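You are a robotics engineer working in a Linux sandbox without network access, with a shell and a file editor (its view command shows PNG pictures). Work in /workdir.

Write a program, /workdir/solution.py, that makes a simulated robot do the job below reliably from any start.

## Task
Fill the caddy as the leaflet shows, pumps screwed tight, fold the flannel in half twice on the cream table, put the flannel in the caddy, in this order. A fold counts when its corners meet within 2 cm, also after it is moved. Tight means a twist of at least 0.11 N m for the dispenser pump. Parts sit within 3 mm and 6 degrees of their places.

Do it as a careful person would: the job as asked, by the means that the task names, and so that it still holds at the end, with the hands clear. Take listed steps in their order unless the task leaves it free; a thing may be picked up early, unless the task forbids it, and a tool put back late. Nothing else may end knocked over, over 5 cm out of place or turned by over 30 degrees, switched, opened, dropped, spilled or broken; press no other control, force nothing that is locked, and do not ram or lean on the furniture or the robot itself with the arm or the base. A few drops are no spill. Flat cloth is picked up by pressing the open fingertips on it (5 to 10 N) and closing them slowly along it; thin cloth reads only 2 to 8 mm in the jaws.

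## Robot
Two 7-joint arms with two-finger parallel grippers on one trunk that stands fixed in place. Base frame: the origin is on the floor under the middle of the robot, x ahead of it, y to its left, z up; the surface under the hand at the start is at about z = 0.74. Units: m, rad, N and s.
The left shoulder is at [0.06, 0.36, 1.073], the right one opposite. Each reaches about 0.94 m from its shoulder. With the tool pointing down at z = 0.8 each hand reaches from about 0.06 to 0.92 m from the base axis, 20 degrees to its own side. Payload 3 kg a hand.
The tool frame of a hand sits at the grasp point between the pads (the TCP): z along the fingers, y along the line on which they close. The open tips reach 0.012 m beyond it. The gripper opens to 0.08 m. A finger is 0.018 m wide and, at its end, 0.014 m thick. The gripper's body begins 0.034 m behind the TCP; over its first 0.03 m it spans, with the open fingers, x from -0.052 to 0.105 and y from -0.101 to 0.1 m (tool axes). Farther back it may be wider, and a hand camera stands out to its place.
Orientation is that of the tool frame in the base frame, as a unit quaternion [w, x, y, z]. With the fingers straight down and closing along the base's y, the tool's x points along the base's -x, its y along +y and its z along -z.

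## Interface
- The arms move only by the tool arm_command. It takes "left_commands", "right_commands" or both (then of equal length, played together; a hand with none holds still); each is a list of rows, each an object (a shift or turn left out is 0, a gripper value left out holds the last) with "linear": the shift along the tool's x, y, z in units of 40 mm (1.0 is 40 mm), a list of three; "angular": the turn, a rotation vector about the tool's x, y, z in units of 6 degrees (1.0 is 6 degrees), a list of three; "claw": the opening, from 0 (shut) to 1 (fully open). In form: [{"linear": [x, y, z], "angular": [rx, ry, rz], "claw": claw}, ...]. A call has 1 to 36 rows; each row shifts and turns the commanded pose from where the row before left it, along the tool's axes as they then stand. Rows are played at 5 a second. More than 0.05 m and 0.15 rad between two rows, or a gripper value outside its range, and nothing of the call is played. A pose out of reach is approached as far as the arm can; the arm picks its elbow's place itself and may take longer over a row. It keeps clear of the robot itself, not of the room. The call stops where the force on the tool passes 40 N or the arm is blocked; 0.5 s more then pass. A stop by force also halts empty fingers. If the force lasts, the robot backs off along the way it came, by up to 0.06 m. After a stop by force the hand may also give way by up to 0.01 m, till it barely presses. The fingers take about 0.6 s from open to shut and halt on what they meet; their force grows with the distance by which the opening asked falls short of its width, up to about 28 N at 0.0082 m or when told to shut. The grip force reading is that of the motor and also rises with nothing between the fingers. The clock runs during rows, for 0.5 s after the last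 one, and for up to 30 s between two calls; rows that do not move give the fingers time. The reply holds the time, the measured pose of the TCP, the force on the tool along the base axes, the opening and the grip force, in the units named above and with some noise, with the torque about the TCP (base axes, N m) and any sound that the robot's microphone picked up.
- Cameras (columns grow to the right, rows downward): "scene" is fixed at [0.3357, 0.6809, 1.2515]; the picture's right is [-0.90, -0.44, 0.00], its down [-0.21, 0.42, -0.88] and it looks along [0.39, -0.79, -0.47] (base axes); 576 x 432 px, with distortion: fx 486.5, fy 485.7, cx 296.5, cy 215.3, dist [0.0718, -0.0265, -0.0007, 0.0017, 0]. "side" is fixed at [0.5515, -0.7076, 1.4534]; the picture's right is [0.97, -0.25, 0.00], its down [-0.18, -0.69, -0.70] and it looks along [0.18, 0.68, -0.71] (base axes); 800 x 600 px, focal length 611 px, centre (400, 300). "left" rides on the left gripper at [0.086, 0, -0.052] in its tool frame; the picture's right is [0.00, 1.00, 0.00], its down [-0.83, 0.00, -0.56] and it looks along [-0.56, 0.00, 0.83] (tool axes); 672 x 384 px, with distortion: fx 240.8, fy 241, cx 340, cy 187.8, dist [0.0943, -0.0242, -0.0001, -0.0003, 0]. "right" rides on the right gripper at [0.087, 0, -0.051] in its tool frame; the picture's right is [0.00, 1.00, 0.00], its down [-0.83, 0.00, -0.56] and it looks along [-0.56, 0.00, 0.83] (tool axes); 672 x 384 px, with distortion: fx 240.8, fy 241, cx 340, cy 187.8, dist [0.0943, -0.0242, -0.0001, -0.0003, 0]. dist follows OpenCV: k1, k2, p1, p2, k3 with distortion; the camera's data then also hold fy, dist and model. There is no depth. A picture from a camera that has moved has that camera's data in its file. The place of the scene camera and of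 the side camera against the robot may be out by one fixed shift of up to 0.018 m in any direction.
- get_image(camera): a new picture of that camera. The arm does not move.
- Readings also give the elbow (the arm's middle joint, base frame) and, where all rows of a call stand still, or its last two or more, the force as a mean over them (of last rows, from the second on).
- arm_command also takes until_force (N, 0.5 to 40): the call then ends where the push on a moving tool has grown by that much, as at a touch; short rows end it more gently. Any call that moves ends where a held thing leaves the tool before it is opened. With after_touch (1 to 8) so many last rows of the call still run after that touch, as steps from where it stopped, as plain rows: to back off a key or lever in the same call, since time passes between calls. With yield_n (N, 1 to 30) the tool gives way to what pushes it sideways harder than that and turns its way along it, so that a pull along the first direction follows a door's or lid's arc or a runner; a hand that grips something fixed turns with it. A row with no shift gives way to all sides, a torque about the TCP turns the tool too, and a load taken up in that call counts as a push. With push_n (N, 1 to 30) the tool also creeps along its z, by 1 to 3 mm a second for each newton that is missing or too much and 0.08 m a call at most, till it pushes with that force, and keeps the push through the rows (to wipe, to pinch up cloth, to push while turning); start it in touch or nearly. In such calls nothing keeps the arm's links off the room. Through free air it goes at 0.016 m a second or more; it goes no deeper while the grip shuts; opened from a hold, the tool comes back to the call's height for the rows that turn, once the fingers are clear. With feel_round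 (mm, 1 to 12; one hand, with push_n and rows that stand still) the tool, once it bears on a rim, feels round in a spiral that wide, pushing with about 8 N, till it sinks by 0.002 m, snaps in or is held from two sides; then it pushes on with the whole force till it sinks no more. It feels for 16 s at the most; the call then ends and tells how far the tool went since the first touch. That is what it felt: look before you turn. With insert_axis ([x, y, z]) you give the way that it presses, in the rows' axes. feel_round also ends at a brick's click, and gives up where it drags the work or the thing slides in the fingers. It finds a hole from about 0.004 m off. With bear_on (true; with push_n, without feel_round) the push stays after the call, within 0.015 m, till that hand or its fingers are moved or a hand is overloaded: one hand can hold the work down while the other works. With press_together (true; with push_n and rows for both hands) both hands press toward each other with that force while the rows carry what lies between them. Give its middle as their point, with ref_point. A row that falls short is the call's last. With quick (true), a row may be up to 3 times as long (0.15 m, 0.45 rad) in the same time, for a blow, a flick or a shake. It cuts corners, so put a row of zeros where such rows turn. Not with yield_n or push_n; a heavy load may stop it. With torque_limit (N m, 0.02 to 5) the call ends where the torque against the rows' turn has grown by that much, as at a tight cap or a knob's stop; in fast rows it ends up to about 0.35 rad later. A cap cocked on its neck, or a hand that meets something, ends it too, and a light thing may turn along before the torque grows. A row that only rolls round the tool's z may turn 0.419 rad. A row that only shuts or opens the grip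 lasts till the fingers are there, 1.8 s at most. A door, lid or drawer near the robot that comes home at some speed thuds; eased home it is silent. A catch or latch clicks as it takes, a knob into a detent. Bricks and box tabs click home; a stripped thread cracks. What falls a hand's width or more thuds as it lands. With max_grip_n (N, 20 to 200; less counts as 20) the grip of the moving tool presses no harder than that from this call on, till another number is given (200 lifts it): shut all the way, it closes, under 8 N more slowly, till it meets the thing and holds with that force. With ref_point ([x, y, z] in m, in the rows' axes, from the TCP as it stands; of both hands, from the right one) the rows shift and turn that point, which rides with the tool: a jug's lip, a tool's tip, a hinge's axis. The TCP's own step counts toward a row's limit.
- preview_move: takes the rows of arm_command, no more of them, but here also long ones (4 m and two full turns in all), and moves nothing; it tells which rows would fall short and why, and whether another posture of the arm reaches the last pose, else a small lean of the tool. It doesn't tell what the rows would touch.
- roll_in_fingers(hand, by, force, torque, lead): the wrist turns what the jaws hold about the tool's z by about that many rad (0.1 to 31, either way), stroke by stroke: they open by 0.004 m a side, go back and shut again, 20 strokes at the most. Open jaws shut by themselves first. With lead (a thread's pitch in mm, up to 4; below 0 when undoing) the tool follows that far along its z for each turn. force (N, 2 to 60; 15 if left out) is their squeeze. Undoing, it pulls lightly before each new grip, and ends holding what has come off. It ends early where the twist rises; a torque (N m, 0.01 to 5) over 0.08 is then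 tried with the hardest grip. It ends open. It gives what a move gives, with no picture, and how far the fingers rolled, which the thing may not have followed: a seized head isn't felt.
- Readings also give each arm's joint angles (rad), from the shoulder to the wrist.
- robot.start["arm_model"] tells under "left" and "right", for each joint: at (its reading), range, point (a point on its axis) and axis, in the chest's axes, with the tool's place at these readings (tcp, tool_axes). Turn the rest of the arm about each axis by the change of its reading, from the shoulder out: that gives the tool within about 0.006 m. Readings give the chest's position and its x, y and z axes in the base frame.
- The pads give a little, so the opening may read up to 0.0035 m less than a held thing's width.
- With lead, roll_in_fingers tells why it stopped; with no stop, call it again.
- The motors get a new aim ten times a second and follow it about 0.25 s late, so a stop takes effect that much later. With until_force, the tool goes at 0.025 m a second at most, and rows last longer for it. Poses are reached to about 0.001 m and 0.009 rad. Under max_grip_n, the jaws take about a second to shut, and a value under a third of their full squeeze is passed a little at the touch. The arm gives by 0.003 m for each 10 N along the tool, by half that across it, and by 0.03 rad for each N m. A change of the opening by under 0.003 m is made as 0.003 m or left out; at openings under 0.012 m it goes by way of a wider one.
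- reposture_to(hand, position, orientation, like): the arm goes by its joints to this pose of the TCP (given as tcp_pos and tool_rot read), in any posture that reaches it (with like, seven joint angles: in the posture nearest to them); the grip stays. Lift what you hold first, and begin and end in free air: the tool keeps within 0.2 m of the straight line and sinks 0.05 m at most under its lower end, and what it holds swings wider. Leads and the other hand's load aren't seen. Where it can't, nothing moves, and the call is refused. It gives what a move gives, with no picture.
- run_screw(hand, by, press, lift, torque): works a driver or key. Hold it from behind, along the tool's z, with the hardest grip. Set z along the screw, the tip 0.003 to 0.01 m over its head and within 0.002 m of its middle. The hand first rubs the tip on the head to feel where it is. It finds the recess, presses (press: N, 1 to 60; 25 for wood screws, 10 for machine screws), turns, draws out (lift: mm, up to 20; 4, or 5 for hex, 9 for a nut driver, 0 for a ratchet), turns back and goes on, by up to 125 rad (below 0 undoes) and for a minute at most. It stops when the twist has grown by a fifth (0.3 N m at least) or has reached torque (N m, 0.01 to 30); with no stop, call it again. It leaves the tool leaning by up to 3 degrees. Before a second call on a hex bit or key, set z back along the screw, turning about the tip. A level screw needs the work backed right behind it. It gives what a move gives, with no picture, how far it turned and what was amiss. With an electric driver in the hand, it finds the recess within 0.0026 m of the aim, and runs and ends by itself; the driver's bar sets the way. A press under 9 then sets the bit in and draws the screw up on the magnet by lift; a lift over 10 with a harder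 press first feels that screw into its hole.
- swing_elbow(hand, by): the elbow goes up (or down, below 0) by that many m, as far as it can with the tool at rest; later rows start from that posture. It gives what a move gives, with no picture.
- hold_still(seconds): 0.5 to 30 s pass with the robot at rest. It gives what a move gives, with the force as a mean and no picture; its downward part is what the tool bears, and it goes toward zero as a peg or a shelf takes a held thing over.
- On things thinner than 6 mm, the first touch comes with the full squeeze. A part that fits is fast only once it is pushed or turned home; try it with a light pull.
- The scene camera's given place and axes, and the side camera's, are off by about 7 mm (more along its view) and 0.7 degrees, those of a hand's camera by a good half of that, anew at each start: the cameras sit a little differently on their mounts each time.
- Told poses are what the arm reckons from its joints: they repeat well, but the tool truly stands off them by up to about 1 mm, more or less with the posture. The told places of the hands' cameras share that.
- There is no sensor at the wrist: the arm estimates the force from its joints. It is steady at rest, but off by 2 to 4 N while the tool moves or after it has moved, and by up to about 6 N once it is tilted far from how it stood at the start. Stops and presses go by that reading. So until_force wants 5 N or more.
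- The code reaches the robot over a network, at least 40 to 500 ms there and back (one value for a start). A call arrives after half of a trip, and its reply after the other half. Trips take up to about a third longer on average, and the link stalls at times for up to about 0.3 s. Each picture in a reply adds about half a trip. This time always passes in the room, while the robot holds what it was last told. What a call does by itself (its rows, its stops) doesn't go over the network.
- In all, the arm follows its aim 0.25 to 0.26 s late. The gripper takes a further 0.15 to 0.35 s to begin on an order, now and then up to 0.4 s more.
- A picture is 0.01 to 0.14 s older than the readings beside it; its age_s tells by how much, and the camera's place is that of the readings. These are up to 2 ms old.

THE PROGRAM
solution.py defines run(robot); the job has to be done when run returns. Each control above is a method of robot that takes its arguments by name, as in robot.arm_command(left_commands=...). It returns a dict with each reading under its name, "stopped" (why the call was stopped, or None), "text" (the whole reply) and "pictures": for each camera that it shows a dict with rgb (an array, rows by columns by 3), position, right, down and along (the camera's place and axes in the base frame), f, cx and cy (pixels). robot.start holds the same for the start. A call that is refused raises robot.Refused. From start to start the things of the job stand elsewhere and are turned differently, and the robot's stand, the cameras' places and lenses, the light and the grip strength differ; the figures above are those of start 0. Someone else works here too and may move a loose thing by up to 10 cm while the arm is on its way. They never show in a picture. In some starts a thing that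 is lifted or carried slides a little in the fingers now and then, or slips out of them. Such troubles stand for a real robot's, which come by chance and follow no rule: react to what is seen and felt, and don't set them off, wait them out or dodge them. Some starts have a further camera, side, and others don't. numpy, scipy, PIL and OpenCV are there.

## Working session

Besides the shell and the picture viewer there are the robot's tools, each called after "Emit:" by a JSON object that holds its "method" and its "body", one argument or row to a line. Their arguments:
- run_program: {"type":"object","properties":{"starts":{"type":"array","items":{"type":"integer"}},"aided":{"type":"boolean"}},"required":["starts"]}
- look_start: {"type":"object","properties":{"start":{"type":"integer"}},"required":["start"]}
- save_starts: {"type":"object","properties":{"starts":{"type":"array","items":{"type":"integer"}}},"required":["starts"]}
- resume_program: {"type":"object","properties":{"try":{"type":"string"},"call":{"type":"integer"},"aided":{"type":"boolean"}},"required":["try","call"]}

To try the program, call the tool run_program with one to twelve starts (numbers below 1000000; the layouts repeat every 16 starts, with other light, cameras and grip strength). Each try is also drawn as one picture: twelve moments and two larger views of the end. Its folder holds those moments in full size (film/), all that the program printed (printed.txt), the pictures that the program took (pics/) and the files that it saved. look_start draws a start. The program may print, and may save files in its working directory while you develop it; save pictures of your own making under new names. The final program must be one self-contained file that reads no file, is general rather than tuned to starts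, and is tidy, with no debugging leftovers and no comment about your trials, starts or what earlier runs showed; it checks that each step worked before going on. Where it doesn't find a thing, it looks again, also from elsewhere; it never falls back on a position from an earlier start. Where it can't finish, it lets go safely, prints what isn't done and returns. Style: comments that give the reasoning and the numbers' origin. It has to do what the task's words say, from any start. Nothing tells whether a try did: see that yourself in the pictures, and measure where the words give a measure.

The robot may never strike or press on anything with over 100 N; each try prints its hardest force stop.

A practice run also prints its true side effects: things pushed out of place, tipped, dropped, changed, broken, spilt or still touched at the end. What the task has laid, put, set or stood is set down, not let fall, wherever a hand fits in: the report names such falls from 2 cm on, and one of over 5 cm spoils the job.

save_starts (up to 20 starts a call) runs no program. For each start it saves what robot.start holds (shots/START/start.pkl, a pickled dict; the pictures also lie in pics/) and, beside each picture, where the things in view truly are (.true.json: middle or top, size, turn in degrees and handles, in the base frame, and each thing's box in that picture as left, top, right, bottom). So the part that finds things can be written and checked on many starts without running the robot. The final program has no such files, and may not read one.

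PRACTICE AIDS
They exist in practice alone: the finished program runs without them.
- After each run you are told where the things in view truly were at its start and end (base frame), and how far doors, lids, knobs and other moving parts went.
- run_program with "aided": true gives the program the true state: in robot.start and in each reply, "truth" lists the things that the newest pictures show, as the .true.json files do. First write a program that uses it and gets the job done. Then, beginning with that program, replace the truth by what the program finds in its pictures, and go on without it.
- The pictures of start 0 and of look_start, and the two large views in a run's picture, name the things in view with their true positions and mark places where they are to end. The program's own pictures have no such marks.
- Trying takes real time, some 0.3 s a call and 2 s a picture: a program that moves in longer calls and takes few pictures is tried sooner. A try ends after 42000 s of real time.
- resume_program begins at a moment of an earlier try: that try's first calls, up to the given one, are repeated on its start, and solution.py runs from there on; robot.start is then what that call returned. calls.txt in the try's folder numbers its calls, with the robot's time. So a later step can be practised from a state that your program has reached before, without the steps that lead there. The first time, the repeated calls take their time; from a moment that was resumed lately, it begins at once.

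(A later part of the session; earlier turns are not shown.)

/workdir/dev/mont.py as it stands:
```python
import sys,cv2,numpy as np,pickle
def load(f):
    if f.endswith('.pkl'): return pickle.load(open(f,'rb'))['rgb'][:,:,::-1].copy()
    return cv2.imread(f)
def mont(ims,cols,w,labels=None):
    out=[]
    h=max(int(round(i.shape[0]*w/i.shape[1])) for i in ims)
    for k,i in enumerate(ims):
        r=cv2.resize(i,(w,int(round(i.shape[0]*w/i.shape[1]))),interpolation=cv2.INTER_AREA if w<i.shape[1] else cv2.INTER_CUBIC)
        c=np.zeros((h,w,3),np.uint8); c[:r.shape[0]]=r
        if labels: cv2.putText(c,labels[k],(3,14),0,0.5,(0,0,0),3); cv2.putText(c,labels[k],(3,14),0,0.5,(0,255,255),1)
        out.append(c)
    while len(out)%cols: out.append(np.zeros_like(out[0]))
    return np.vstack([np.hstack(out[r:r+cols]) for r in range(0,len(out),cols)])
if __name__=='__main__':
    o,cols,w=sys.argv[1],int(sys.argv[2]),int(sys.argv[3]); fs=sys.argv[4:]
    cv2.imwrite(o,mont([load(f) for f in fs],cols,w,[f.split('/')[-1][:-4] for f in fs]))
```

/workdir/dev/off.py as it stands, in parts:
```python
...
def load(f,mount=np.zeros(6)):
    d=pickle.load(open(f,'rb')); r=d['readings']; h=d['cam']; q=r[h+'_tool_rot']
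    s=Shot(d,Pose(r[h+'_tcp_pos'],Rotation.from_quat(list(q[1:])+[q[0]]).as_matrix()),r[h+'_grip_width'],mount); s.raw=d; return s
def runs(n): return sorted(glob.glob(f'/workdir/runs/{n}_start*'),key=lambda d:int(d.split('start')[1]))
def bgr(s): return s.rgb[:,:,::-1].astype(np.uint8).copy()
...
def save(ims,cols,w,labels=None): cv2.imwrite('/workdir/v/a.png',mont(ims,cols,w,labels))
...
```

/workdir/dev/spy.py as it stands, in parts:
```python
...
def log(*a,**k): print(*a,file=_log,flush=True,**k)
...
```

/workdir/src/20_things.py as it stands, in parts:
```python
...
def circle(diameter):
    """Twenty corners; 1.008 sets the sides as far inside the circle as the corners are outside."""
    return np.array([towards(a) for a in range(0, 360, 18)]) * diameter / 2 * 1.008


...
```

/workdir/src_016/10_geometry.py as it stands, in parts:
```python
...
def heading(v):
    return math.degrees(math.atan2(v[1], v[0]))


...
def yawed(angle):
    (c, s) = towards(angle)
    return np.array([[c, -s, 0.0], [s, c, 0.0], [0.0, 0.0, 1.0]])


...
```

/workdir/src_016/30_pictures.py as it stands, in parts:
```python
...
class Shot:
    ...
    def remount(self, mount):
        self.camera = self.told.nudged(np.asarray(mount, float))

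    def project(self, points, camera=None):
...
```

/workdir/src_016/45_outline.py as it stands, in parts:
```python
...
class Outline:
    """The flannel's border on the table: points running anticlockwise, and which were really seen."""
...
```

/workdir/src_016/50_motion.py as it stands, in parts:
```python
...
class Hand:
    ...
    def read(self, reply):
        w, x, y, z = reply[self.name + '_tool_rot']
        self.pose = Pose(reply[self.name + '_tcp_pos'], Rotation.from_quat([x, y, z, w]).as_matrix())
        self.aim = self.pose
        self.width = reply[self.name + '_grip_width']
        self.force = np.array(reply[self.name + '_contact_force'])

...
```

```bash
cd /workdir; for k in 100 104 105 107 108 109 110 111; do echo "== $k"; grep -E '^(over[12]|end) cloth|^over[12] #|^end #|pinched|  cloth|lower corner' runs/017_start$k/log.txt | sed -e 's/array//g' -e 's/ open .*//' | cut -c1-150 | tail -16 | grep -v -E '^   cloth|lower corner'; done
```

```text
== 100
over1 cloth [[0.615, 0.271, 0.743], [0.614, 0.26, 0.749], [0.617, -0.012, 0.746], [0.612, -0.003, 0.743]]
over1 #203 t=597 gaps [10, 11, 263, 272, 274, 283] ('sides', ([0.1398, 0.2877]), 'area 0.0383', 'folds', 1, ([0.6809, 0.1285]))
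  pinched 2 [0.0075] #210 t=608
over2 cloth [[0.614, -0.005, 0.764], [0.617, -0.021, 0.757], [0.616, -0.017, 0.748], [0.611, -0.007, 0.743]]
over2 #217 t=620 gaps [4, 4, 11, 12, 15, 16] ('sides', ([0.1414, 0.1531]), 'area 0.0196', 'folds', 2, ([0.6764, 0.058 ]))
over2 cloth [[0.614, -0.005, 0.764], [0.617, -0.021, 0.757], [0.616, -0.017, 0.748], [0.611, -0.007, 0.743]]
over2 #219 t=622 gaps [4, 4, 11, 12, 15, 16] ('sides', ([0.1395, 0.1502]), 'area 0.0193', 'folds', 2, ([0.6764, 0.0556]))
  pinched 4 [0.0154] #231 t=644
end cloth [[0.764, -0.375, 0.766], [0.761, -0.389, 0.758], [0.759, -0.382, 0.752], [0.759, -0.373, 0.749]]
end #239 t=666 gaps [5, 7, 9, 9, 14, 16] None
== 104
over1 cloth [[0.613, 0.274, 0.743], [0.61, 0.258, 0.752], [0.616, -0.013, 0.748], [0.607, -0.001, 0.743]]
over1 #270 t=789 gaps [15, 16, 259, 271, 275, 287] ('sides', ([0.1403, 0.2932]), 'area 0.0393', 'folds', 1, ([0.6774, 0.1293]))
  pinched 2 [0.007] #277 t=802
over2 cloth [[0.609, 0.004, 0.77], [0.61, -0.007, 0.757], [0.614, -0.006, 0.748], [0.607, 0.006, 0.743]]
over2 #284 t=814 gaps [3, 4, 11, 11, 13, 14] ('sides', ([0.1421, 0.1522]), 'area 0.0200', 'folds', 2, ([0.6752, 0.0678]))
over2 cloth [[0.609, 0.004, 0.77], [0.61, -0.007, 0.757], [0.614, -0.006, 0.748], [0.607, 0.006, 0.743]]
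over2 #286 t=816 gaps [3, 4, 11, 11, 13, 14] ('sides', ([0.1409, 0.1502]), 'area 0.0197', 'folds', 2, ([0.6747, 0.0665]))
  pinched 4 [0.0112] #298 t=841
end cloth [[0.768, -0.361, 0.772], [0.765, -0.376, 0.763], [0.767, -0.374, 0.754], [0.765, -0.366, 0.749]]
end #306 t=864 gaps [3, 6, 8, 10, 13, 15] None
== 105
over1 cloth [[0.613, 0.275, 0.743], [0.608, 0.264, 0.748], [0.613, -0.009, 0.746], [0.607, 0.003, 0.743]]
over1 #181 t=512 gaps [12, 13, 261, 272, 273, 284] ('sides', ([0.1407, 0.2893]), 'area 0.0386', 'folds', 1, ([0.6757, 0.1328]))
  pinched 2 [0.0072] #188 t=522
over2 cloth [[0.609, 0.008, 0.762], [0.606, -0.005, 0.756], [0.61, -0.005, 0.748], [0.605, 0.007, 0.743]]
over2 #195 t=532 gaps [4, 4, 12, 13, 13, 13] ('sides', ([0.1398, 0.1533]), 'area 0.0195', 'folds', 2, ([0.672 , 0.0691]))
over2 cloth [[0.609, 0.008, 0.762], [0.606, -0.005, 0.756], [0.61, -0.005, 0.748], [0.605, 0.007, 0.743]]
over2 #197 t=533 gaps [4, 4, 12, 13, 13, 13] ('sides', ([0.1398, 0.1483]), 'area 0.0192', 'folds', 2, ([0.6716, 0.0669]))
  pinched 4 [0.0155] #209 t=553
end cloth [[0.784, -0.44, 0.771], [0.788, -0.456, 0.757], [0.791, -0.455, 0.752], [0.784, -0.449, 0.749]]
end #217 t=577 gaps [3, 8, 9, 9, 16, 17] None
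== 107
over1 cloth [[0.614, 0.269, 0.743], [0.608, 0.256, 0.75], [0.62, -0.016, 0.746], [0.614, -0.005, 0.743]]
over1 #179 t=544 gaps [13, 14, 261, 272, 274, 285] ('sides', ([0.142, 0.289]), 'area 0.0385', 'folds', 1, ([0.6791, 0.1282]))
  pinched 2 [0.0069] #186 t=556
over2 cloth [[0.615, 0.003, 0.764], [0.612, -0.01, 0.757], [0.616, -0.011, 0.747], [0.612, 0.001, 0.743]]
over2 #193 t=567 gaps [4, 4, 11, 13, 13, 14] ('sides', ([0.1393, 0.1543]), 'area 0.0191', 'folds', 2, ([0.6763, 0.0649]))
over2 cloth [[0.615, 0.003, 0.764], [0.612, -0.01, 0.757], [0.616, -0.011, 0.747], [0.612, 0.001, 0.743]]
over2 #195 t=569 gaps [4, 4, 11, 13, 13, 14] ('sides', ([0.1383, 0.1498]), 'area 0.0188', 'folds', 2, ([0.6767, 0.063 ]))
  pinched 4 [0.0149] #207 t=591
end cloth [[0.758, -0.326, 0.769], [0.752, -0.338, 0.758], [0.762, -0.347, 0.752], [0.758, -0.333, 0.749]]
end #215 t=614 gaps [7, 8, 13, 13, 15, 21] None
== 108
over1 cloth [[0.615, 0.277, 0.743], [0.615, 0.265, 0.75], [0.611, -0.007, 0.747], [0.607, 0.001, 0.743]]
over1 #193 t=556 gaps [9, 12, 264, 272, 276, 284] ('sides', ([0.1405, 0.2889]), 'area 0.0384', 'folds', 1, ([0.6758, 0.1334]))
  pinched 2 [0.007] #200 t=566
over2 cloth [[0.607, 0.015, 0.765], [0.611, 0.0, 0.762], [0.61, 0.0, 0.748], [0.606, 0.009, 0.743]]
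over2 #207 t=576 gaps [1, 6, 10, 10, 15, 16] ('sides', ([0.1396, 0.1485]), 'area 0.0195', 'folds', 2, ([0.6723, 0.072 ]))
over2 cloth [[0.607, 0.015, 0.765], [0.611, 0.0, 0.762], [0.61, 0.0, 0.748], [0.606, 0.009, 0.743]]
over2 #209 t=578 gaps [1, 6, 10, 10, 15, 16] ('sides', ([0.1387, 0.1466]), 'area 0.0192', 'folds', 2, ([0.6722, 0.0697]))
  pinched 4 [0.0122] #221 t=598
end cloth [[0.739, -0.294, 0.772], [0.741, -0.32, 0.766], [0.742, -0.312, 0.752], [0.739, -0.305, 0.749]]
end #229 t=619 gaps [8, 8, 11, 15, 18, 26] None
== 109
over1 cloth [[0.605, 0.239, 0.751], [0.592, 0.253, 0.743], [0.603, -0.023, 0.743], [0.612, -0.029, 0.749]]
over1 #271 t=733 gaps [11, 19, 262, 268, 276, 283] ('sides', ([0.1408, 0.2862]), 'area 0.0388', 'folds', 1, ([0.6653, 0.1131]))
  pinched 2 [0.0068] #278 t=744
over2 cloth [[0.612, -0.027, 0.755], [0.597, -0.01, 0.77], [0.602, -0.016, 0.743], [0.61, -0.021, 0.747]]
over2 #285 t=754 gaps [6, 8, 9, 15, 17, 23] ('sides', ([0.1426, 0.1464]), 'area 0.0192', 'folds', 2, ([0.6644, 0.0512]))
over2 cloth [[0.612, -0.027, 0.755], [0.597, -0.01, 0.77], [0.602, -0.016, 0.743], [0.61, -0.021, 0.747]]
over2 #287 t=756 gaps [6, 8, 9, 15, 17, 23] ('sides', ([0.1421, 0.1442]), 'area 0.0189', 'folds', 2, ([0.665, 0.049]))
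  pinched 4 [0.0108] #299 t=778
end cloth [[0.775, -0.403, 0.762], [0.753, -0.385, 0.763], [0.765, -0.396, 0.749], [0.77, -0.4, 0.753]]
end #307 t=803 gaps [6, 6, 12, 16, 23, 28] None
== 110
over1 cloth [[0.614, 0.277, 0.743], [0.615, 0.265, 0.75], [0.612, -0.007, 0.747], [0.605, 0.002, 0.743]]
over1 #166 t=535 gaps [11, 12, 263, 272, 275, 284] ('sides', ([0.1421, 0.2927]), 'area 0.0395', 'folds', 1, ([0.6775, 0.1347]))
  pinched 2 [0.007] #173 t=547
over2 cloth [[0.607, 0.008, 0.767], [0.612, -0.008, 0.758], [0.611, -0.005, 0.748], [0.604, 0.003, 0.743]]
over2 #180 t=558 gaps [3, 6, 11, 14, 14, 17] ('sides', ([0.1456, 0.1519]), 'area 0.0206', 'folds', 2, ([0.6731, 0.0682]))
over2 cloth [[0.607, 0.008, 0.767], [0.612, -0.008, 0.758], [0.611, -0.005, 0.748], [0.604, 0.003, 0.743]]
over2 #182 t=560 gaps [3, 6, 11, 14, 14, 17] ('sides', ([0.1459, 0.1496]), 'area 0.0202', 'folds', 2, ([0.6734, 0.0671]))
  pinched 4 [0.0107] #194 t=584
end cloth [[0.753, -0.416, 0.767], [0.76, -0.441, 0.763], [0.758, -0.435, 0.753], [0.755, -0.428, 0.749]]
end #202 t=608 gaps [6, 8, 12, 14, 20, 26] None
== 111
over1 cloth [[0.612, 0.274, 0.743], [0.613, 0.262, 0.751], [0.613, -0.009, 0.748], [0.607, -0.002, 0.743]]
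over1 #197 t=572 gaps [9, 12, 264, 271, 276, 283] ('sides', ([0.1405, 0.2892]), 'area 0.0386', 'folds', 1, ([0.6768, 0.1311]))
  pinched 2 [0.0065] #204 t=582
over2 cloth [[0.604, 0.012, 0.763], [0.607, -0.003, 0.758], [0.61, -0.002, 0.748], [0.606, 0.005, 0.743]]
over2 #211 t=592 gaps [3, 7, 8, 8, 15, 15] ('sides', ([0.138 , 0.1521]), 'area 0.0194', 'folds', 2, ([0.6713, 0.0705]))
over2 cloth [[0.604, 0.012, 0.763], [0.607, -0.003, 0.758], [0.61, -0.002, 0.748], [0.606, 0.005, 0.743]]
over2 #213 t=593 gaps [3, 7, 8, 8, 15, 15] ('sides', ([0.1369, 0.1483]), 'area 0.0191', 'folds', 2, ([0.6719, 0.0683]))
  pinched 4 [0.013] #225 t=614
end cloth [[0.753, -0.357, 0.775], [0.742, -0.365, 0.758], [0.745, -0.367, 0.753], [0.742, -0.359, 0.749]]
end #233 t=637 gaps [4, 6, 9, 11, 13, 14] None
```

```bash
cd /workdir && for k in 100 101 102 103 104 105 106 107 108 109 110 111; do echo "== $k"; grep -E '^  !|^slid False|straddled|^screw|^pump end' runs/017_start$k/log.txt | sed -e 's/ \[{.*//' | cut -c1-150 | uniq -w 30 | head -14; done; grep -h '^pump end' runs/017_start100/log.txt | head -1
```

```text
== 100
screw (19.32, True) [ 0.8239 -0.2531  0.848 ] #104 t=300
  ! seen_down the caddy is not where it was #107 t=303
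straddled #118 t=327
screw (0.209, True) [ 0.8234 -0.2543  0.8473] #120 t=342
pump end True pump e=1.0,-0.2,0.1 y0.9 tilt 0/0.0 hand lotion e=0.8,-0.4,-0.0 y1.0 tilt 0/0.0 spout 5 []
screw (18.71, True) [ 0.6877 -0.2768  0.8477] #135 t=456
pump end True pump e=0.4,0.5,0.3 y-3.2 tilt 0/0.0 hand wash e=0.3,0.6,-0.0 y0.3 tilt 0/0.0 spout -0 []
== 101
screw (19.006, True) [ 0.7566 -0.0434  0.8494] #95 t=279
pump end True pump e=0.6,1.4,-0.1 y-4.3 tilt 0/0.0 hand lotion e=-0.4,0.7,-0.0 y-1.9 tilt 0/0.0 spout 1 []
screw (20.158, False) [ 0.6207 -0.0258  0.8476] #110 t=403
  ! seen_down the caddy is not where it was #113 t=406
straddled #132 t=445
screw (0.157, True) [ 0.6093 -0.0125  0.8489] #134 t=461
pump end True pump e=0.9,-0.4,-0.4 y-0.2 tilt 0/0.0 hand wash e=0.6,-0.5,-0.0 y-0.6 tilt 0/0.0 spout 4 []
  ! spread the flannel is not where it was #151 t=491
== 102
screw (18.605999999999998, True) [ 0.7628 -0.0582  0.8474] #106 t=304
pump end True pump e=1.5,1.5,0.5 y-2.7 tilt 0/0.0 hand lotion e=1.4,0.6,-0.0 y0.7 tilt 0/0.0 spout -1 []
  ! move_to the pump slipped out of the fingers #115 t=324
  ! fit_pump the pump cannot be taken where it is #127 t=343
== 103
screw (18.832, True) [ 0.761  -0.0475  0.8485] #93 t=258
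pump end True pump e=0.4,1.6,0.1 y-3.2 tilt 0/0.0 hand lotion e=0.4,0.6,-0.0 y-0.4 tilt 0/0.0 spout -0 []
screw (18.92, True) [ 0.6273 -0.0293  0.8474] #108 t=370
pump end True pump e=1.3,0.5,0.5 y-2.9 tilt 0/0.0 hand wash e=1.2,0.3,-0.0 y1.6 tilt 0/0.0 spout -2 []
  ! overview an arm fell short of its aim #146 t=456
  ! pinch the flannel lies where the hand cannot take it #151 t=460
== 104
  ! move_to the hand wash slipped out of the fingers #50 t=110
  ! recover stopped in row 1 (right hand): the held thing left the tool; the commanded pose is now the measured one #51 t=110
screw (18.535, True) [0.7264 0.0156 0.8487] #187 t=508
pump end True pump e=-0.0,1.2,0.5 y-2.4 tilt 0/0.0 hand lotion e=0.3,0.7,-0.0 y-0.3 tilt 0/0.0 spout -4 []
screw (18.518, True) [ 0.6286 -0.0793  0.8497] #202 t=630
pump end True pump e=0.6,3.1,-1.4 y-0.7 tilt 0/0.0 hand wash e=0.1,2.4,-0.0 y4.0 tilt 0/0.0 spout -6 []
== 105
screw (18.535, True) [ 0.8167 -0.2019  0.8479] #93 t=258
pump end True pump e=-0.1,2.4,0.0 y-3.6 tilt 0/0.0 hand lotion e=-0.7,2.2,-0.0 y-0.6 tilt 0/0.0 spout -0 []
screw (18.71, True) [ 0.6921 -0.2563  0.848 ] #108 t=367
  ! seen_down the hand wash is not where it was #111 t=369
straddled #122 t=391
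screw (0.035, True) [ 0.6958 -0.2564  0.8495] #124 t=404
pump end True pump e=-0.1,-0.1,0.1 y-1.5 tilt 0/0.0 hand wash e=-3.2,0.9,3.0 y0.7 tilt 0/5.6 spout 4 []
== 106
screw (19.006, True) [ 0.7712 -0.0697  0.8484] #93 t=267
pump end True pump e=1.2,1.2,-0.3 y-3.6 tilt 0/0.0 hand lotion e=1.1,1.1,-0.0 y-3.4 tilt 0/0.0 spout -1 []
screw (18.919, True) [ 0.6361 -0.0499  0.848 ] #108 t=382
pump end True pump e=1.5,-0.4,0.1 y-1.2 tilt 0/0.0 hand wash e=1.4,-0.0,-0.0 y-0.1 tilt 0/0.0 spout 3 []
  ! spread stopped in row 19 (right hand): the arm was blocked (hand on something outside); the commanded pose is now the measured one #143 t=467
  ! pinch the flannel lies where the hand cannot take it #152 t=480
== 107
screw (18.936, True) [ 0.7868 -0.1115  0.848 ] #106 t=299
pump end True pump e=1.9,0.1,-1.3 y0.2 tilt 0/0.0 hand lotion e=2.2,0.2,-0.0 y-4.1 tilt 0/0.0 spout -1 []
screw (18.989, True) [ 0.6668 -0.1737  0.8478] #121 t=415
pump end True pump e=-0.4,0.1,0.7 y-3.9 tilt 0/0.0 hand wash e=0.0,-0.0,-0.0 y2.7 tilt 0/0.0 spout -3 []
== 108
screw (18.797, True) [ 0.793  -0.1992  0.8469] #105 t=288
pump end True pump e=1.4,0.8,0.4 y-2.2 tilt 0/0.0 hand lotion e=1.3,0.8,-0.0 y0.6 tilt 0/0.0 spout 0 []
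screw (19.984, True) [ 0.66   -0.1803  0.8478] #120 t=404
  ! seen_down the hand wash is not where it was #123 t=406
straddled #134 t=429
screw (0.209, True) [ 0.6598 -0.1767  0.8469] #136 t=444
pump end True pump e=2.1,-0.7,-0.7 y-0.2 tilt 0/0.0 hand wash e=1.9,-1.1,-0.0 y-3.2 tilt 0/0.0 spout -1 []
== 109
  ! move_to the soap slipped out of the fingers #37 t=77
  ! move_to the hand lotion slipped out of the fingers #134 t=276
straddled #183 t=374
screw (18.745, True) [ 0.7525 -0.0444  0.8483] #186 t=470
pump end True pump e=0.3,-0.5,0.2 y1.7 tilt 0/0.0 hand lotion e=0.2,-0.5,-0.0 y-0.0 tilt 0/0.0 spout 18 []
screw (18.745, True) [ 0.6333 -0.1088  0.8488] #201 t=588
pump end True pump e=-0.5,-0.4,0.9 y4.2 tilt 0/0.0 hand wash e=-0.5,0.2,-0.0 y-2.6 tilt 0/0.0 spout 3 []
== 110
screw (18.535, True) [ 0.8196 -0.2327  0.8467] #93 t=283
pump end True pump e=4.2,-3.0,0.3 y44.1 tilt 0/0.0 hand lotion e=-0.0,0.8,-0.0 y-0.3 tilt 0/0.0 spout 57 []
screw (18.989, True) [ 0.6905 -0.2766  0.8479] #108 t=401
pump end True pump e=0.0,1.0,0.1 y-3.7 tilt 0/0.0 hand wash e=0.8,0.8,-0.0 y-0.5 tilt 0/0.0 spout -3 []
== 111
  ! put_in the caddy is not where it was #57 t=119
screw (18.919, True) [ 0.747  -0.0194  0.8504] #114 t=325
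pump end True pump e=1.5,-0.4,-0.9 y0.4 tilt 0/0.0 hand lotion e=1.0,-1.2,-0.0 y-4.5 tilt 0/0.0 spout 2 []
screw (19.251, True) [ 0.6355 -0.1002  0.8504] #129 t=441
pump end True pump e=-0.4,-0.8,-0.3 y0.5 tilt 0/0.0 hand wash e=-0.6,-0.8,-0.0 y-0.3 tilt 0/0.0 spout -1 []
pump end True pump e=1.0,-0.2,0.1 y0.9 tilt 0/0.0 hand lotion e=0.8,-0.4,-0.0 y1.0 tilt 0/0.0 spout 5 []
```

```bash
cd /workdir && cat src/45_outline.py && cat > /tmp/v1.py <<'E'
from off import *
import re
ims=[];lab=[]
for k in (100,104,111,107,108,109,110,105):
    d=f'runs/017_start{k}'; m=pickle.load(open(d+'/mounts.pkl','rb'))
    f=sorted(glob.glob(d+'/shot_*.pkl'))[-1]; s=load(f,m['right'])
    c=np.array(eval(re.search(r'end cloth (.*) open',open(d+'/log.txt').read()).group(1)))
    uv=s.project(c); S=4; im=cv2.resize(bgr(s),None,fx=S,fy=S,interpolation=cv2.INTER_CUBIC)
    for i,u in enumerate(uv): cv2.circle(im,tuple(((u+.5)*S).astype(int)),3,[(0,0,255),(0,255,0),(255,0,0),(0,0,0)][i],-1)
    m0=(s.project(c.mean(0)+[0.05,0.05,0])*S).astype(int); ims.append(im[max(m0[1]-380,0):m0[1]+380,m0[0]-420:m0[0]+420]); lab.append(str(k))
save(ims,4,420,lab)
E
./py /tmp/v1.py
```

```text
# ---------------------------------------------------------------------------------------------
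# The flannel's outline
# ---------------------------------------------------------------------------------------------
SIDE, LAYER = 0.277, 0.006      # the flannel's side and thickness, as measured
PITCH = 0.002                   # the spacing of an outline's points


class Outline:
    """The flannel's border on the table: points running anticlockwise, and which were really seen."""

    def __init__(self, shot, height=LAYER):
        found = blobs(grown(grown(shot.mask('pink'), 1), -1) & shot.table_mask(0.08), 400)
        if not found:
            raise Trouble('the flannel is not in view')
        uv = max(cv2.findContours(found[0].astype(np.uint8), cv2.RETR_EXTERNAL, cv2.CHAIN_APPROX_NONE)[0], key=len)[:, 0]
        seen = shot.inside(uv) & ~grown(shot.fingers, 3)[uv[:, 1], uv[:, 0]]
        uv = sum(np.roll(uv, k, axis=0) for k in range(-2, 3)) / 5
        low, high = (shot.on_level(uv, z)[:, :2] for z in (TABLE, TABLE + height))
        if cv2.contourArea(low.astype(np.float32), oriented=True) < 0:
            low, high, seen = low[::-1], high[::-1], seen[::-1]
        # Of a side that faces the camera the foot is seen against the table, else the upper edge.
        along = np.roll(low, -4, axis=0) - np.roll(low, 4, axis=0)
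        facing = (along[:, ::-1] * [1, -1] * (shot.camera.xy - low)).sum(1) > 0
        points = np.where(facing[:, None], low, high)
        way = np.r_[0, np.cumsum(np.linalg.norm(np.diff(points, axis=0), axis=1))]
        picks = np.searchsorted(way, np.arange(0, way[-1], PITCH))
        self.points, self.seen = points[picks], seen[picks]
        moments = cv2.moments(self.points.astype(np.float32) * 1000)
        self.area = moments['m00'] / 1e6
        self.middle = np.array([moments['m10'], moments['m01']]) / max(moments['m00'], 1e-6) / 1000
        _, sides, self.yaw = cv2.minAreaRect(self.points.astype(np.float32) * 1000)
        self.sides = np.sort(sides) / 1000

    def stretch(self, start, first, last):
        """The points from `first` to `last` m along the border from the point with index `start`."""
        return self.points[(start + np.arange(round(first / PITCH), round(last / PITCH) + 1)) % len(self.points)]

    def farthest(self, angle):
        """The index of the point that lies farthest toward this heading."""
        return int(np.argmax(np.where(self.seen, self.points @ towards(angle), -np.inf)))

    def tips(self):
        """The border's points (index, angle, heading inward) where it bends by 55 degrees or more."""
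        arms = [np.roll(self.points, k, axis=0) - self.points for k in (-15, 15)]
        ahead, behind = (np.degrees(np.arctan2(arm[:, 1], arm[:, 0])) for arm in arms)
        angles = np.where(self.seen, (behind - ahead) % 360, 360.0)
        sharpest = angles == np.min([np.roll(angles, k) for k in range(-15, 16)], axis=0)
        found = np.flatnonzero(sharpest & (angles > 35) & (angles < 125))
        return [(k, angles[k], ahead[k] + angles[k] / 2) for k in found]

    def corner(self, angle, reach=0.05):
        """The corner toward this heading, where the lines of its two hems cross, and how far the
        border is from being such a square corner (m)."""
        start = self.farthest(angle)
        lines, fault = [], 0.0
        for run in (self.stretch(start, -reach, -0.008), self.stretch(start, 0.008, reach)):
            normal = np.linalg.svd(run - run.mean(0))[2][1]
            lines.append((normal, normal @ run.mean(0)))
            fault = max(fault, np.abs((run - run.mean(0)) @ normal).max())
        skew = abs(lines[0][0] @ lines[1][0])
        if skew > 0.6:
            return self.points[start], reach
        crossing = np.linalg.solve(*map(np.array, zip(*lines)))
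        fault = max(fault, dist(crossing, self.points[start]) - 0.002, skew * reach / 2)
        return (crossing if fault < 0.006 else self.points[start]), fault

    def bow(self, first, last):
        """How far the border between two of its points strays from the straight line."""
        run = self.stretch(first, 0.0, (last - first) % len(self.points) * PITCH)
        return float(np.abs((run - run[0]) @ towards(heading(run[-1] - run[0]) + 90)).max())

    def edge_point(self, corner, direction, distance, outward):
        """The border's outermost point about so far from a corner along an edge."""
        offsets = self.points[self.seen] - corner
        near = offsets[np.abs(offsets @ direction - distance) < 0.015]
        if not len(near):
            raise Trouble("the flannel's edge is not in view")
        return corner + direction * distance + outward * (near @ outward).max()


def lower_corner(shot, toward_crease, inward):
    """From a hand that holds a flap: the lower layer's corner on its side.

    The lower hem's foot is seen on the table. The flap's side stands in the upright plane through
    that line, so sight lines are cut with the plane and only those near the table are kept.
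    """
    outline = Outline(shot, 0.0)
    u, v = towards(toward_crease), towards(inward)
    points = outline.points[outline.seen]
    corner = points[np.argmin(points @ (u + 3 * v))]
    along, across = (points - corner) @ u, (points - corner) @ v
    foot = (along > 0.02) & (along < 0.1) & (np.abs(across) < 0.025)
    if foot.sum() < 20:
        raise Trouble('the lower hem is not in view')
    slope, offset = np.polyfit(along[foot], across[foot], 1)
    u, v = unit(u + slope * v), unit(v - slope * u)
    eye = shot.camera.xy
    share = ((corner - eye) @ v + offset) / np.maximum((points - eye) @ v, 1e-3)
    cut = eye + (points - eye) * share[:, None]
    low = np.abs((shot.camera.p[2] - TABLE) * (1 - share)) < 0.008
    return u * np.min((cut @ u)[low], initial=corner @ u + 0.02) + v * (corner @ v + offset)
```

View /workdir/v/a.png

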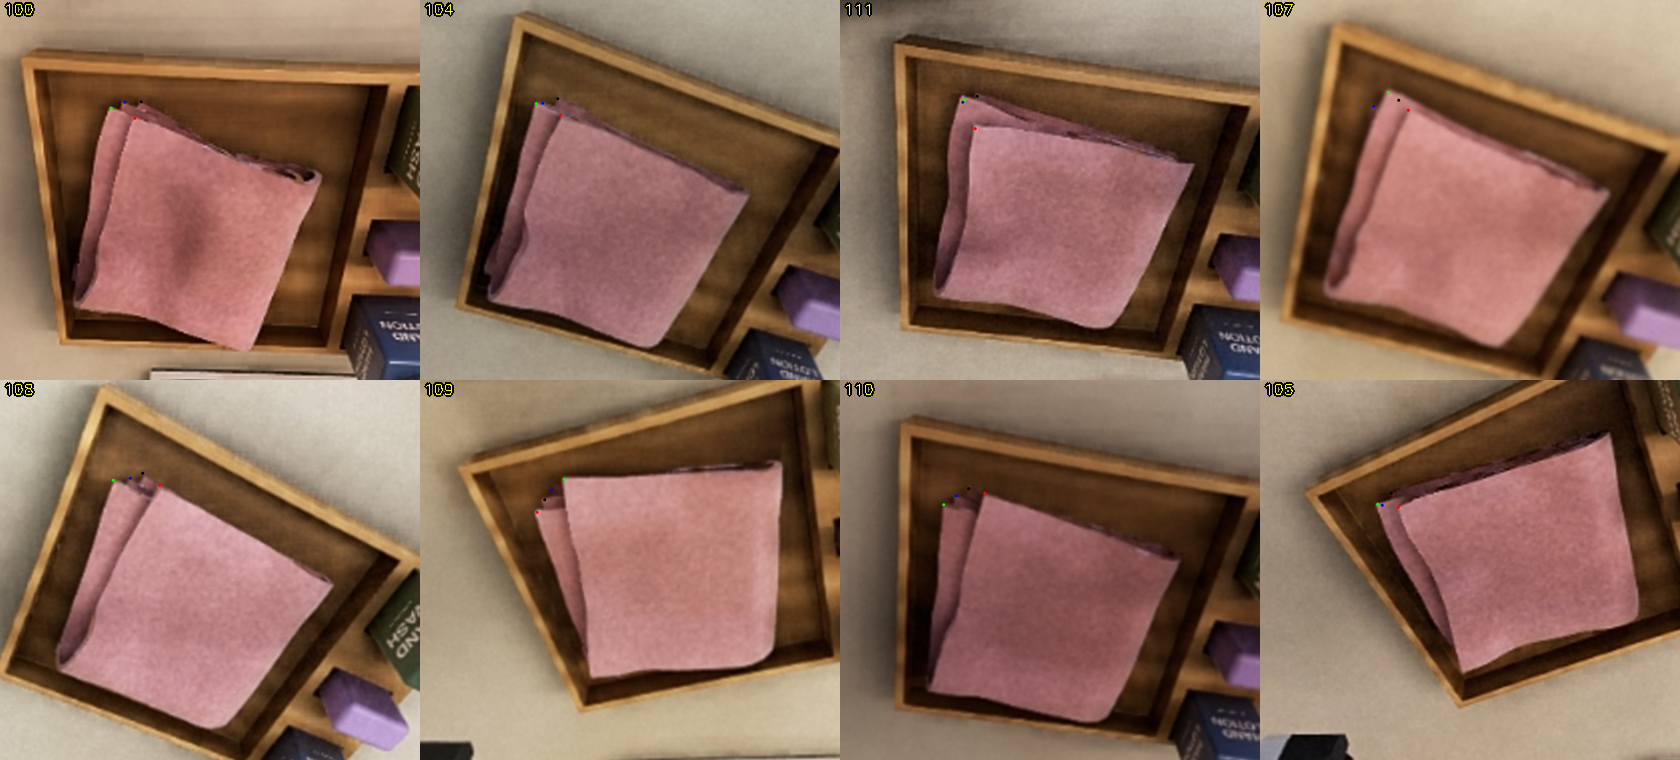

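```bash
cd /workdir && cat dev/tab.py | head -30; for b in 009 010 011; do for d in $(ls -d runs/${b}_start* | sort -V); do echo "$(basename $d) $(head -1 $d/log.txt | cut -c1-200)"; done; done | awk 'NR>12' | cut -c1-200; grep -E 'cloth' runs/011_start0/log.txt | cut -c1-150 | tail -8
```

```text
import sys,glob,re,numpy as np
run,keys,tags=sys.argv[1],sys.argv[2].split(','),sys.argv[3].split(',')
for d in sorted(glob.glob(f'runs/{run}_start*'),key=lambda d:int(d.split('start')[1])):
    L=open(d+'/log.txt').read(); T=eval(L.split('\n')[0].split(' ',1)[1]); out=[d.split('start')[1].rjust(3),' '.join(str(round(T[k],4) if isinstance(T[k],float) else T[k]) for k in keys if k in T).ljust(8)]
    for t in tags:
        m=re.findall(r'^'+t+r' cloth (\[\[.*\]\])',L,re.M)
        if not m: out.append('-'); continue
        c=np.array(eval(m[-1]))*1000; f=lambda v:'%3d,%3d'%(v[0],v[1])
        if t in('fold1','opened','placed','near'): out.append(f'{t}: B-A {f(c[1]-c[0])} C-D {f(c[2]-c[3])} A {f(c[0])} D {f(c[3])}')
        else: out.append(f'{t}: '+'|'.join(f(c[i]-c[3]) for i in (0,1,2))+' z%d'%(c[0][2]-740))
    print(*out)
010_start0 0 {'byaw': 6, 'op': 0.05, 'anchor': 0.5, 'delta': 0.0028, 'inset': 0.025, 'taut': 0.003, 'z1': 0.775, 'shift': 0.004, 'xl': 0.8, 'd2': 0.035, 'op2': 0.048, 'anchor2': 0.5, 'delta2': 0.005, 
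010_start4 1 {'byaw': 6, 'op': 0.056, 'anchor': 0.5, 'delta': 0.0028, 'inset': 0.025, 'taut': 0.003, 'z1': 0.775, 'shift': 0.004, 'xl': 0.8, 'd2': 0.05, 'op2': 0.058, 'anchor2': 0.5, 'delta2': 0.005, 
010_start5 2 {'byaw': 6, 'op': 0.05, 'anchor': 1, 'delta': 0.0028, 'inset': 0.025, 'taut': 0.003, 'z1': 0.775, 'shift': 0.004, 'xl': 0.8, 'd2': 0.068, 'op2': 0.048, 'anchor2': 1, 'delta2': 0.005, 'z2'
010_start16 3 {'byaw': 6, 'op': 0.056, 'anchor': 1, 'delta': 0.0028, 'inset': 0.025, 'taut': 0.003, 'z1': 0.775, 'shift': 0.004, 'xl': 0.8, 'd2': 0.035, 'op2': 0.058, 'anchor2': 1, 'delta2': 0.0075, '
010_start20 4 {'byaw': 6, 'op': 0.05, 'anchor': 0.5, 'delta': 0.0035, 'inset': 0.025, 'taut': 0.003, 'z1': 0.775, 'shift': 0.004, 'xl': 0.8, 'd2': 0.05, 'op2': 0.048, 'anchor2': 0.5, 'delta2': 0.0075,
010_start21 5 {'byaw': 6, 'op': 0.056, 'anchor': 0.5, 'delta': 0.0035, 'inset': 0.025, 'taut': 0.003, 'z1': 0.775, 'shift': 0.004, 'xl': 0.8, 'd2': 0.068, 'op2': 0.058, 'anchor2': 0.5, 'delta2': 0.007
010_start32 6 {'byaw': 6, 'op': 0.05, 'anchor': 1, 'delta': 0.0035, 'inset': 0.025, 'taut': 0.003, 'z1': 0.775, 'shift': 0.004, 'xl': 0.815, 'd2': 0.035, 'op2': 0.048, 'anchor2': 1, 'delta2': 0.005, '
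010_start36 7 {'byaw': 6, 'op': 0.056, 'anchor': 1, 'delta': 0.0035, 'inset': 0.025, 'taut': 0.003, 'z1': 0.775, 'shift': 0.004, 'xl': 0.815, 'd2': 0.05, 'op2': 0.058, 'anchor2': 1, 'delta2': 0.005, '
010_start37 8 {'byaw': 6, 'op': 0.05, 'anchor': 0.5, 'delta': 0.0042, 'inset': 0.025, 'taut': 0.003, 'z1': 0.775, 'shift': 0.004, 'xl': 0.815, 'd2': 0.068, 'op2': 0.048, 'anchor2': 0.5, 'delta2': 0.00
010_start48 9 {'byaw': 6, 'op': 0.056, 'anchor': 0.5, 'delta': 0.0042, 'inset': 0.025, 'taut': 0.003, 'z1': 0.775, 'shift': 0.004, 'xl': 0.815, 'd2': 0.035, 'op2': 0.058, 'anchor2': 0.5, 'delta2': 0.0
010_start52 10 {'byaw': 6, 'op': 0.05, 'anchor': 1, 'delta': 0.0042, 'inset': 0.025, 'taut': 0.003, 'z1': 0.775, 'shift': 0.004, 'xl': 0.815, 'd2': 0.05, 'op2': 0.048, 'anchor2': 1, 'delta2': 0.0075, 
010_start53 11 {'byaw': 6, 'op': 0.056, 'anchor': 1, 'delta': 0.0042, 'inset': 0.025, 'taut': 0.003, 'z1': 0.775, 'shift': 0.004, 'xl': 0.815, 'd2': 0.068, 'op2': 0.058, 'anchor2': 1, 'delta2': 0.0075
011_start0 0 {'byaw': 6, 'op': 0.05, 'anchor': 0.5, 'delta': 0.0035, 'inset': 0.025, 'taut': 0.003, 'z1': 0.775, 'shift': 0.01, 'xl': 0.812, 'd2': 0.045, 'op2': 0.058, 'anchor2': 1, 'delta2': 0.0065, 
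011_start4 1 {'byaw': 6, 'op': 0.05, 'anchor': 1, 'delta': 0.0035, 'inset': 0.025, 'taut': 0.003, 'z1': 0.775, 'shift': 0.01, 'xl': 0.812, 'd2': 0.045, 'op2': 0.058, 'anchor2': 1, 'delta2': 0.0065, 'z
011_start5 2 {'byaw': 6, 'op': 0.05, 'anchor': 0.5, 'delta': 0.0035, 'inset': 0.025, 'taut': 0.003, 'z1': 0.775, 'shift': 0.01, 'xl': 0.812, 'd2': 0.06, 'op2': 0.058, 'anchor2': 1, 'delta2': 0.0065, '
011_start16 3 {'byaw': 6, 'op': 0.05, 'anchor': 1, 'delta': 0.0035, 'inset': 0.025, 'taut': 0.003, 'z1': 0.775, 'shift': 0.01, 'xl': 0.812, 'd2': 0.06, 'op2': 0.058, 'anchor2': 1, 'delta2': 0.0065, 'z
011_start20 4 {'byaw': 6, 'op': 0.05, 'anchor': 0.5, 'delta': 0.0035, 'inset': 0.025, 'taut': 0.003, 'z1': 0.775, 'shift': 0.01, 'xl': 0.812, 'd2': 0.045, 'op2': 0.058, 'anchor2': 1, 'delta2': 0.0065,
011_start21 5 {'byaw': 6, 'op': 0.05, 'anchor': 1, 'delta': 0.0035, 'inset': 0.025, 'taut': 0.003, 'z1': 0.775, 'shift': 0.01, 'xl': 0.812, 'd2': 0.045, 'op2': 0.058, 'anchor2': 1, 'delta2': 0.0065, '
011_start32 6 {'byaw': 6, 'op': 0.05, 'anchor': 0.5, 'delta': 0.0035, 'inset': 0.025, 'taut': 0.0015, 'z1': 0.775, 'shift': 0.01, 'xl': 0.812, 'd2': 0.06, 'op2': 0.058, 'anchor2': 1, 'delta2': 0.0065,
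011_start36 7 {'byaw': 6, 'op': 0.05, 'anchor': 1, 'delta': 0.0035, 'inset': 0.025, 'taut': 0.0015, 'z1': 0.775, 'shift': 0.01, 'xl': 0.812, 'd2': 0.06, 'op2': 0.058, 'anchor2': 1, 'delta2': 0.0065, '
011_start37 8 {'byaw': 6, 'op': 0.05, 'anchor': 0.5, 'delta': 0.0035, 'inset': 0.025, 'taut': 0.0015, 'z1': 0.775, 'shift': 0.01, 'xl': 0.812, 'd2': 0.045, 'op2': 0.058, 'anchor2': 1, 'delta2': 0.0065
011_start48 9 {'byaw': 6, 'op': 0.05, 'anchor': 1, 'delta': 0.0035, 'inset': 0.025, 'taut': 0.0015, 'z1': 0.775, 'shift': 0.01, 'xl': 0.812, 'd2': 0.045, 'op2': 0.058, 'anchor2': 1, 'delta2': 0.0065, 
011_start52 10 {'byaw': 6, 'op': 0.05, 'anchor': 0.5, 'delta': 0.0035, 'inset': 0.025, 'taut': 0.0015, 'z1': 0.775, 'shift': 0.01, 'xl': 0.812, 'd2': 0.06, 'op2': 0.058, 'anchor2': 1, 'delta2': 0.0065
011_start53 11 {'byaw': 6, 'op': 0.05, 'anchor': 1, 'delta': 0.0035, 'inset': 0.025, 'taut': 0.0015, 'z1': 0.775, 'shift': 0.01, 'xl': 0.812, 'd2': 0.06, 'op2': 0.058, 'anchor2': 1, 'delta2': 0.0065, 
opened2 cloth [[0.607, 0.005, 0.771], [0.61, -0.008, 0.774], [0.615, -0.012, 0.746], [0.608, -0.001, 0.743]] open 0.28 top 0.787 #82 t=123.8
fold2 cloth [[0.607, 0.003, 0.763], [0.608, -0.012, 0.757], [0.614, -0.013, 0.748], [0.608, -0.001, 0.743]] open 0.28 top 0.785 #86 t=127.2
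lift3 cloth [[0.611, 0.047, 0.814], [0.62, 0.018, 0.787], [0.619, 0.031, 0.771], [0.612, 0.03, 0.759]] open 0.21 top 0.816 #96 t=139.1
hang3 cloth [[0.61, 0.107, 0.987], [0.619, 0.074, 0.962], [0.618, 0.084, 0.947], [0.611, 0.081, 0.935]] open 0.1 top 0.987 #97 t=142.1
carried cloth [[0.725, -0.349, 0.939], [0.757, -0.343, 0.909], [0.751, -0.339, 0.898], [0.754, -0.348, 0.886]] open 0.1 top 0.939 #99 t=146.7
laid3 cloth [[0.803, -0.346, 0.822], [0.847, -0.35, 0.788], [0.84, -0.347, 0.776], [0.846, -0.355, 0.766]] open 0.21 top 0.822 #100 t=150.3
opened3 cloth [[0.869, -0.362, 0.768], [0.889, -0.356, 0.758], [0.891, -0.35, 0.753], [0.88, -0.358, 0.749]] open 0.28 top 0.79 #102 t=155.0
end cloth [[0.87, -0.361, 0.769], [0.889, -0.355, 0.759], [0.891, -0.35, 0.753], [0.881, -0.358, 0.749]] open 0.28 top 0.79 #106 t=159.6
```

```bash
cd /workdir && cat > /tmp/t1.py <<'E'
import glob,re,numpy as np,sys
def gaps(c): return max(np.linalg.norm((c[i]-c[j])[:2]) for i in range(4) for j in range(i))
for b in ('010','011'):
  for d in sorted(glob.glob(f'runs/{b}_start*'),key=lambda d:int(d.split('start')[1])):
    L=open(d+'/log.txt').read(); T=eval(L.split('\n')[0].split(' ',1)[1])
    g=lambda t:(lambda m:np.array(eval(m[-1]))*1000 if m else None)(re.findall(r'^'+t+r' cloth (\[\[.*\]\])',L,re.M))
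    a,e=g('fold2'),g('end')
    if a is None or e is None: continue
    yw=re.findall(r'caddy.*?yaw',L)
    print(d[5:],{k:v for k,v in T.items() if '3' in k or k in('carry',)},'%d -> %d'%(gaps(a),gaps(e)))
E
python3 /tmp/t1.py; grep -n "def carry3\|T\['c3\|T\['d3\|mode3\|T\[.[a-z]*3" dev/e10.py | cut -c1-260
```

```text
010_start0 {'op3': 0.06, 'd3': 0, 'anchor3': 1, 'delta3': 0.011, 'z3': 0.79, 'll3': 0} 24 -> 108
010_start4 {'op3': 0.06, 'd3': 0, 'anchor3': 1, 'delta3': 0.011, 'z3': 0.79, 'll3': 0} 19 -> 117
010_start5 {'op3': 0.06, 'd3': 0, 'anchor3': 1, 'delta3': 0.011, 'z3': 0.79, 'll3': 0} 19 -> 24
010_start16 {'op3': 0.06, 'd3': 0.012, 'anchor3': 1, 'delta3': 0.011, 'z3': 0.79, 'll3': 0} 18 -> 212
010_start20 {'op3': 0.076, 'd3': 0, 'anchor3': 1, 'delta3': 0.016, 'z3': 0.79, 'll3': 15} 16 -> 19
010_start21 {'op3': 0.076, 'd3': 0, 'anchor3': 1, 'delta3': 0.016, 'z3': 0.79, 'll3': 15} 27 -> 32
010_start32 {'op3': 0.076, 'd3': 0, 'anchor3': 1, 'delta3': 0.016, 'z3': 0.79, 'll3': 15} 30 -> 46
010_start36 {'op3': 0.076, 'd3': 0.02, 'anchor3': 1, 'delta3': 0.016, 'z3': 0.79, 'll3': 15} 25 -> 222
010_start37 {'op3': 0.06, 'd3': 0.03, 'anchor3': 1, 'delta3': 0.016, 'z3': 0.79, 'll3': 15} 16 -> 117
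010_start48 {'op3': 0.06, 'd3': 0.03, 'anchor3': 1, 'delta3': 0.016, 'z3': 0.79, 'll3': 15} 18 -> 18
010_start52 {'op3': 0.06, 'd3': 0.03, 'anchor3': 1, 'delta3': 0.016, 'z3': 0.79, 'll3': 15} 36 -> 34
010_start53 {'op3': 0.06, 'd3': 0.03, 'anchor3': 1, 'delta3': 0.016, 'z3': 0.79, 'll3': 15} 21 -> 38
011_start0 {'op3': 0.078, 'd3': 0.05, 'delta3': 0.012, 'z3': 0.774, 'tilt3': 14, 'open3': 0.07} 17 -> 23
011_start4 {'op3': 0.078, 'd3': 0.03, 'delta3': 0.012, 'z3': 0.79, 'tilt3': 0, 'open3': 0.07} 14 -> 15
011_start5 {'op3': 0.078, 'd3': 0.05, 'delta3': 0.012, 'z3': 0.774, 'tilt3': 14, 'open3': 0.07} 16 -> 14
011_start16 {'op3': 0.078, 'd3': 0.05, 'delta3': 0.012, 'z3': 0.79, 'tilt3': 0, 'open3': 0.07} 15 -> 21
011_start20 {'op3': 0.078, 'd3': 0.03, 'delta3': 0.012, 'z3': 0.774, 'tilt3': 14, 'open3': 0.07} 16 -> 28
011_start21 {'op3': 0.078, 'd3': 0.05, 'delta3': 0.012, 'z3': 0.79, 'tilt3': 0, 'open3': 0.07} 16 -> 22
011_start32 {'op3': 0.07, 'd3': 0.05, 'delta3': 0.012, 'z3': 0.774, 'tilt3': 14, 'open3': 0.07} 16 -> 30
011_start36 {'op3': 0.07, 'd3': 0.03, 'delta3': 0.012, 'z3': 0.79, 'tilt3': 0, 'open3': 0.07} 15 -> 18
011_start37 {'op3': 0.07, 'd3': 0.05, 'delta3': 0.012, 'z3': 0.774, 'tilt3': 14, 'open3': 0.07} 18 -> 20
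011_start48 {'op3': 0.07, 'd3': 0.05, 'delta3': 0.012, 'z3': 0.79, 'tilt3': 0, 'open3': 0.07} 13 -> 171
011_start52 {'op3': 0.07, 'd3': 0.03, 'delta3': 0.012, 'z3': 0.774, 'tilt3': 14, 'open3': 0.07} 13 -> 15
011_start53 {'op3': 0.07, 'd3': 0.05, 'delta3': 0.012, 'z3': 0.79, 'tilt3': 0, 'open3': 0.07} 15 -> 18
116:    L,R=A.hands; (c,_,yaw)=cv2.minAreaRect(o.points.astype(np.float32)*1000); c=np.array(c)/1000; yaw=wrap(yaw,90); mode=T['mode']; op=T['op3']; gap=0.011
119:    A.move({L:[park(L)],R:[jaw(corner+w*T['d3']+u*0.03,0.85,a,side)]},opening=WIDE,settle=1); o2=Outline(look(R,'dhr'),0.022)
121:    near=o2.points[o2.seen&(np.abs((o2.points-corner)@w-T['d3'])<0.02)]; p=corner+w*T['d3']+u*((near-corner)@u).min(); log('edge',corner,p)
122:    edge_pinch(A,{R:(p,a,side)},op,1,4,T['delta3'],gap=gap,tag='d',cap=T['cap']); 
128:    z=T['z3']; fin=R.leaning(at(end,z),y1)
130:    w0=R.width; n=8; W=T['open3']; c0=R.aim.R[:,1]*np.sign(R.aim.R[:2,1]@e); inner=R.aim.p+c0*w0/2+R.aim.R[:,2]*TIP; path=[]
131:    for tilt in range(T['tilt3'],-1,-2):
```

```bash
cd /workdir && cat > /tmp/t2.py <<'E'
from off import *
import re
def frame(o,c):
    m=c[:,:2].mean(0)-o.middle; a=o.yaw+90*round((heading(m)+135-o.yaw)/90); return a
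def rel(c,a):
    q=(c[:,:2]-c[3,:2])@yawed(a)[:2,:2]*1000; return ' |'.join('%4d%4d'%tuple(np.round(q[i])) for i in (0,1,2))
for b in ('011','017'):
  for d in runs(b):
    L=open(d+'/log.txt').read()
    g=lambda t:(lambda m:np.array(eval(m[-1])) if m else None)(re.findall(r'^'+t+r' cloth (\[\[.*\]\])',L,re.M))
    a,e=g('fold2' if b=='011' else 'over2'),g('end')
    if a is None or e is None: continue
    m=pickle.load(open(d+'/mounts.pkl','rb')); f=max(glob.glob(d+'/shot_*.pkl'),key=os.path.getmtime) if b=='017' else d+'/shot_end.pkl'
    if not os.path.exists(f): print([os.path.basename(x) for x in glob.glob(d+'/shot_*')][-12:]); break
    s=load(f); s.remount(m[s.raw['cam']]); o=Outline(s,0.025); an=frame(o,e)
    if a[0,2]<a[1,2]: a=a[[1,0,3,2]]; e=e[[1,0,3,2]]
    print(d[14:].rjust(3),rel(a,0),' -> ',rel(e,an),' z',np.round((e[:,2]-e[3,2])*1000)[:3],round(an))
E
./py /tmp/t2.py
```

```text
011_start0   -1   4 |   0 -11 |   6 -12  ->    -3  11 |   3  -8 |   8 -10  z [20. 10.  4.] 89
011_start4    4   0 |   4 -13 |   7 -13  ->     3   3 |   3 -13 |   1 -12  z [21. 12.  4.] -12
011_start5    4   4 |   6 -12 |   3  -7  ->     6   5 |   2  -9 |   3  -4  z [21. 10.  5.] 3
['shot_ddr.pkl', 'shot_c0sl.pkl', 'shot_a0pl.pkl', 'shot_a0hl.pkl', 'shot_spread0.pkl', 'shot_dsr.pkl', 'shot_a0hr.pkl', 'shot_004.pkl', 'shot_bhr.pkl', 'shot_bhl.pkl', 'shot_placed2.pkl', 'shot_opened2.pkl']
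017_start100    3   2 |   6 -14 |   5 -10  ->     5  -1 |   6 -15 |   2  -9  z [17.  9.  3.] -15
017_start104    2  -2 |   3 -13 |   7 -12  ->     1   6 |   4  -9 |   5  -7  z [23. 14.  5.] -21
017_start105    4   1 |   1 -12 |   5 -12  ->     2   9 |   2  -8 |   5  -8  z [22.  8.  3.] 16
017_start107    3   2 |   0 -11 |   4 -12  ->    -2   7 |  -4  -7 |   8 -12  z [20.  9.  3.] -18
017_start108    1   6 |   5  -9 |   4  -9  ->    -4  10 |   7 -13 |   5  -6  z [23. 17.  3.] -20
017_start109   -5   6 |  10 -11 |   8  -5  ->   -10  13 |   9  -8 |   4  -5  z [14. 13.  4.] 9
017_start110    3   5 |   8 -11 |   7  -8  ->    -6  11 |   9 -11 |   5  -6  z [18. 14.  4.] -17
017_start111   -2   7 |   1  -8 |   4  -7  ->    10   4 |   1  -6 |   5  -7  z [26.  9.  4.] -12
```

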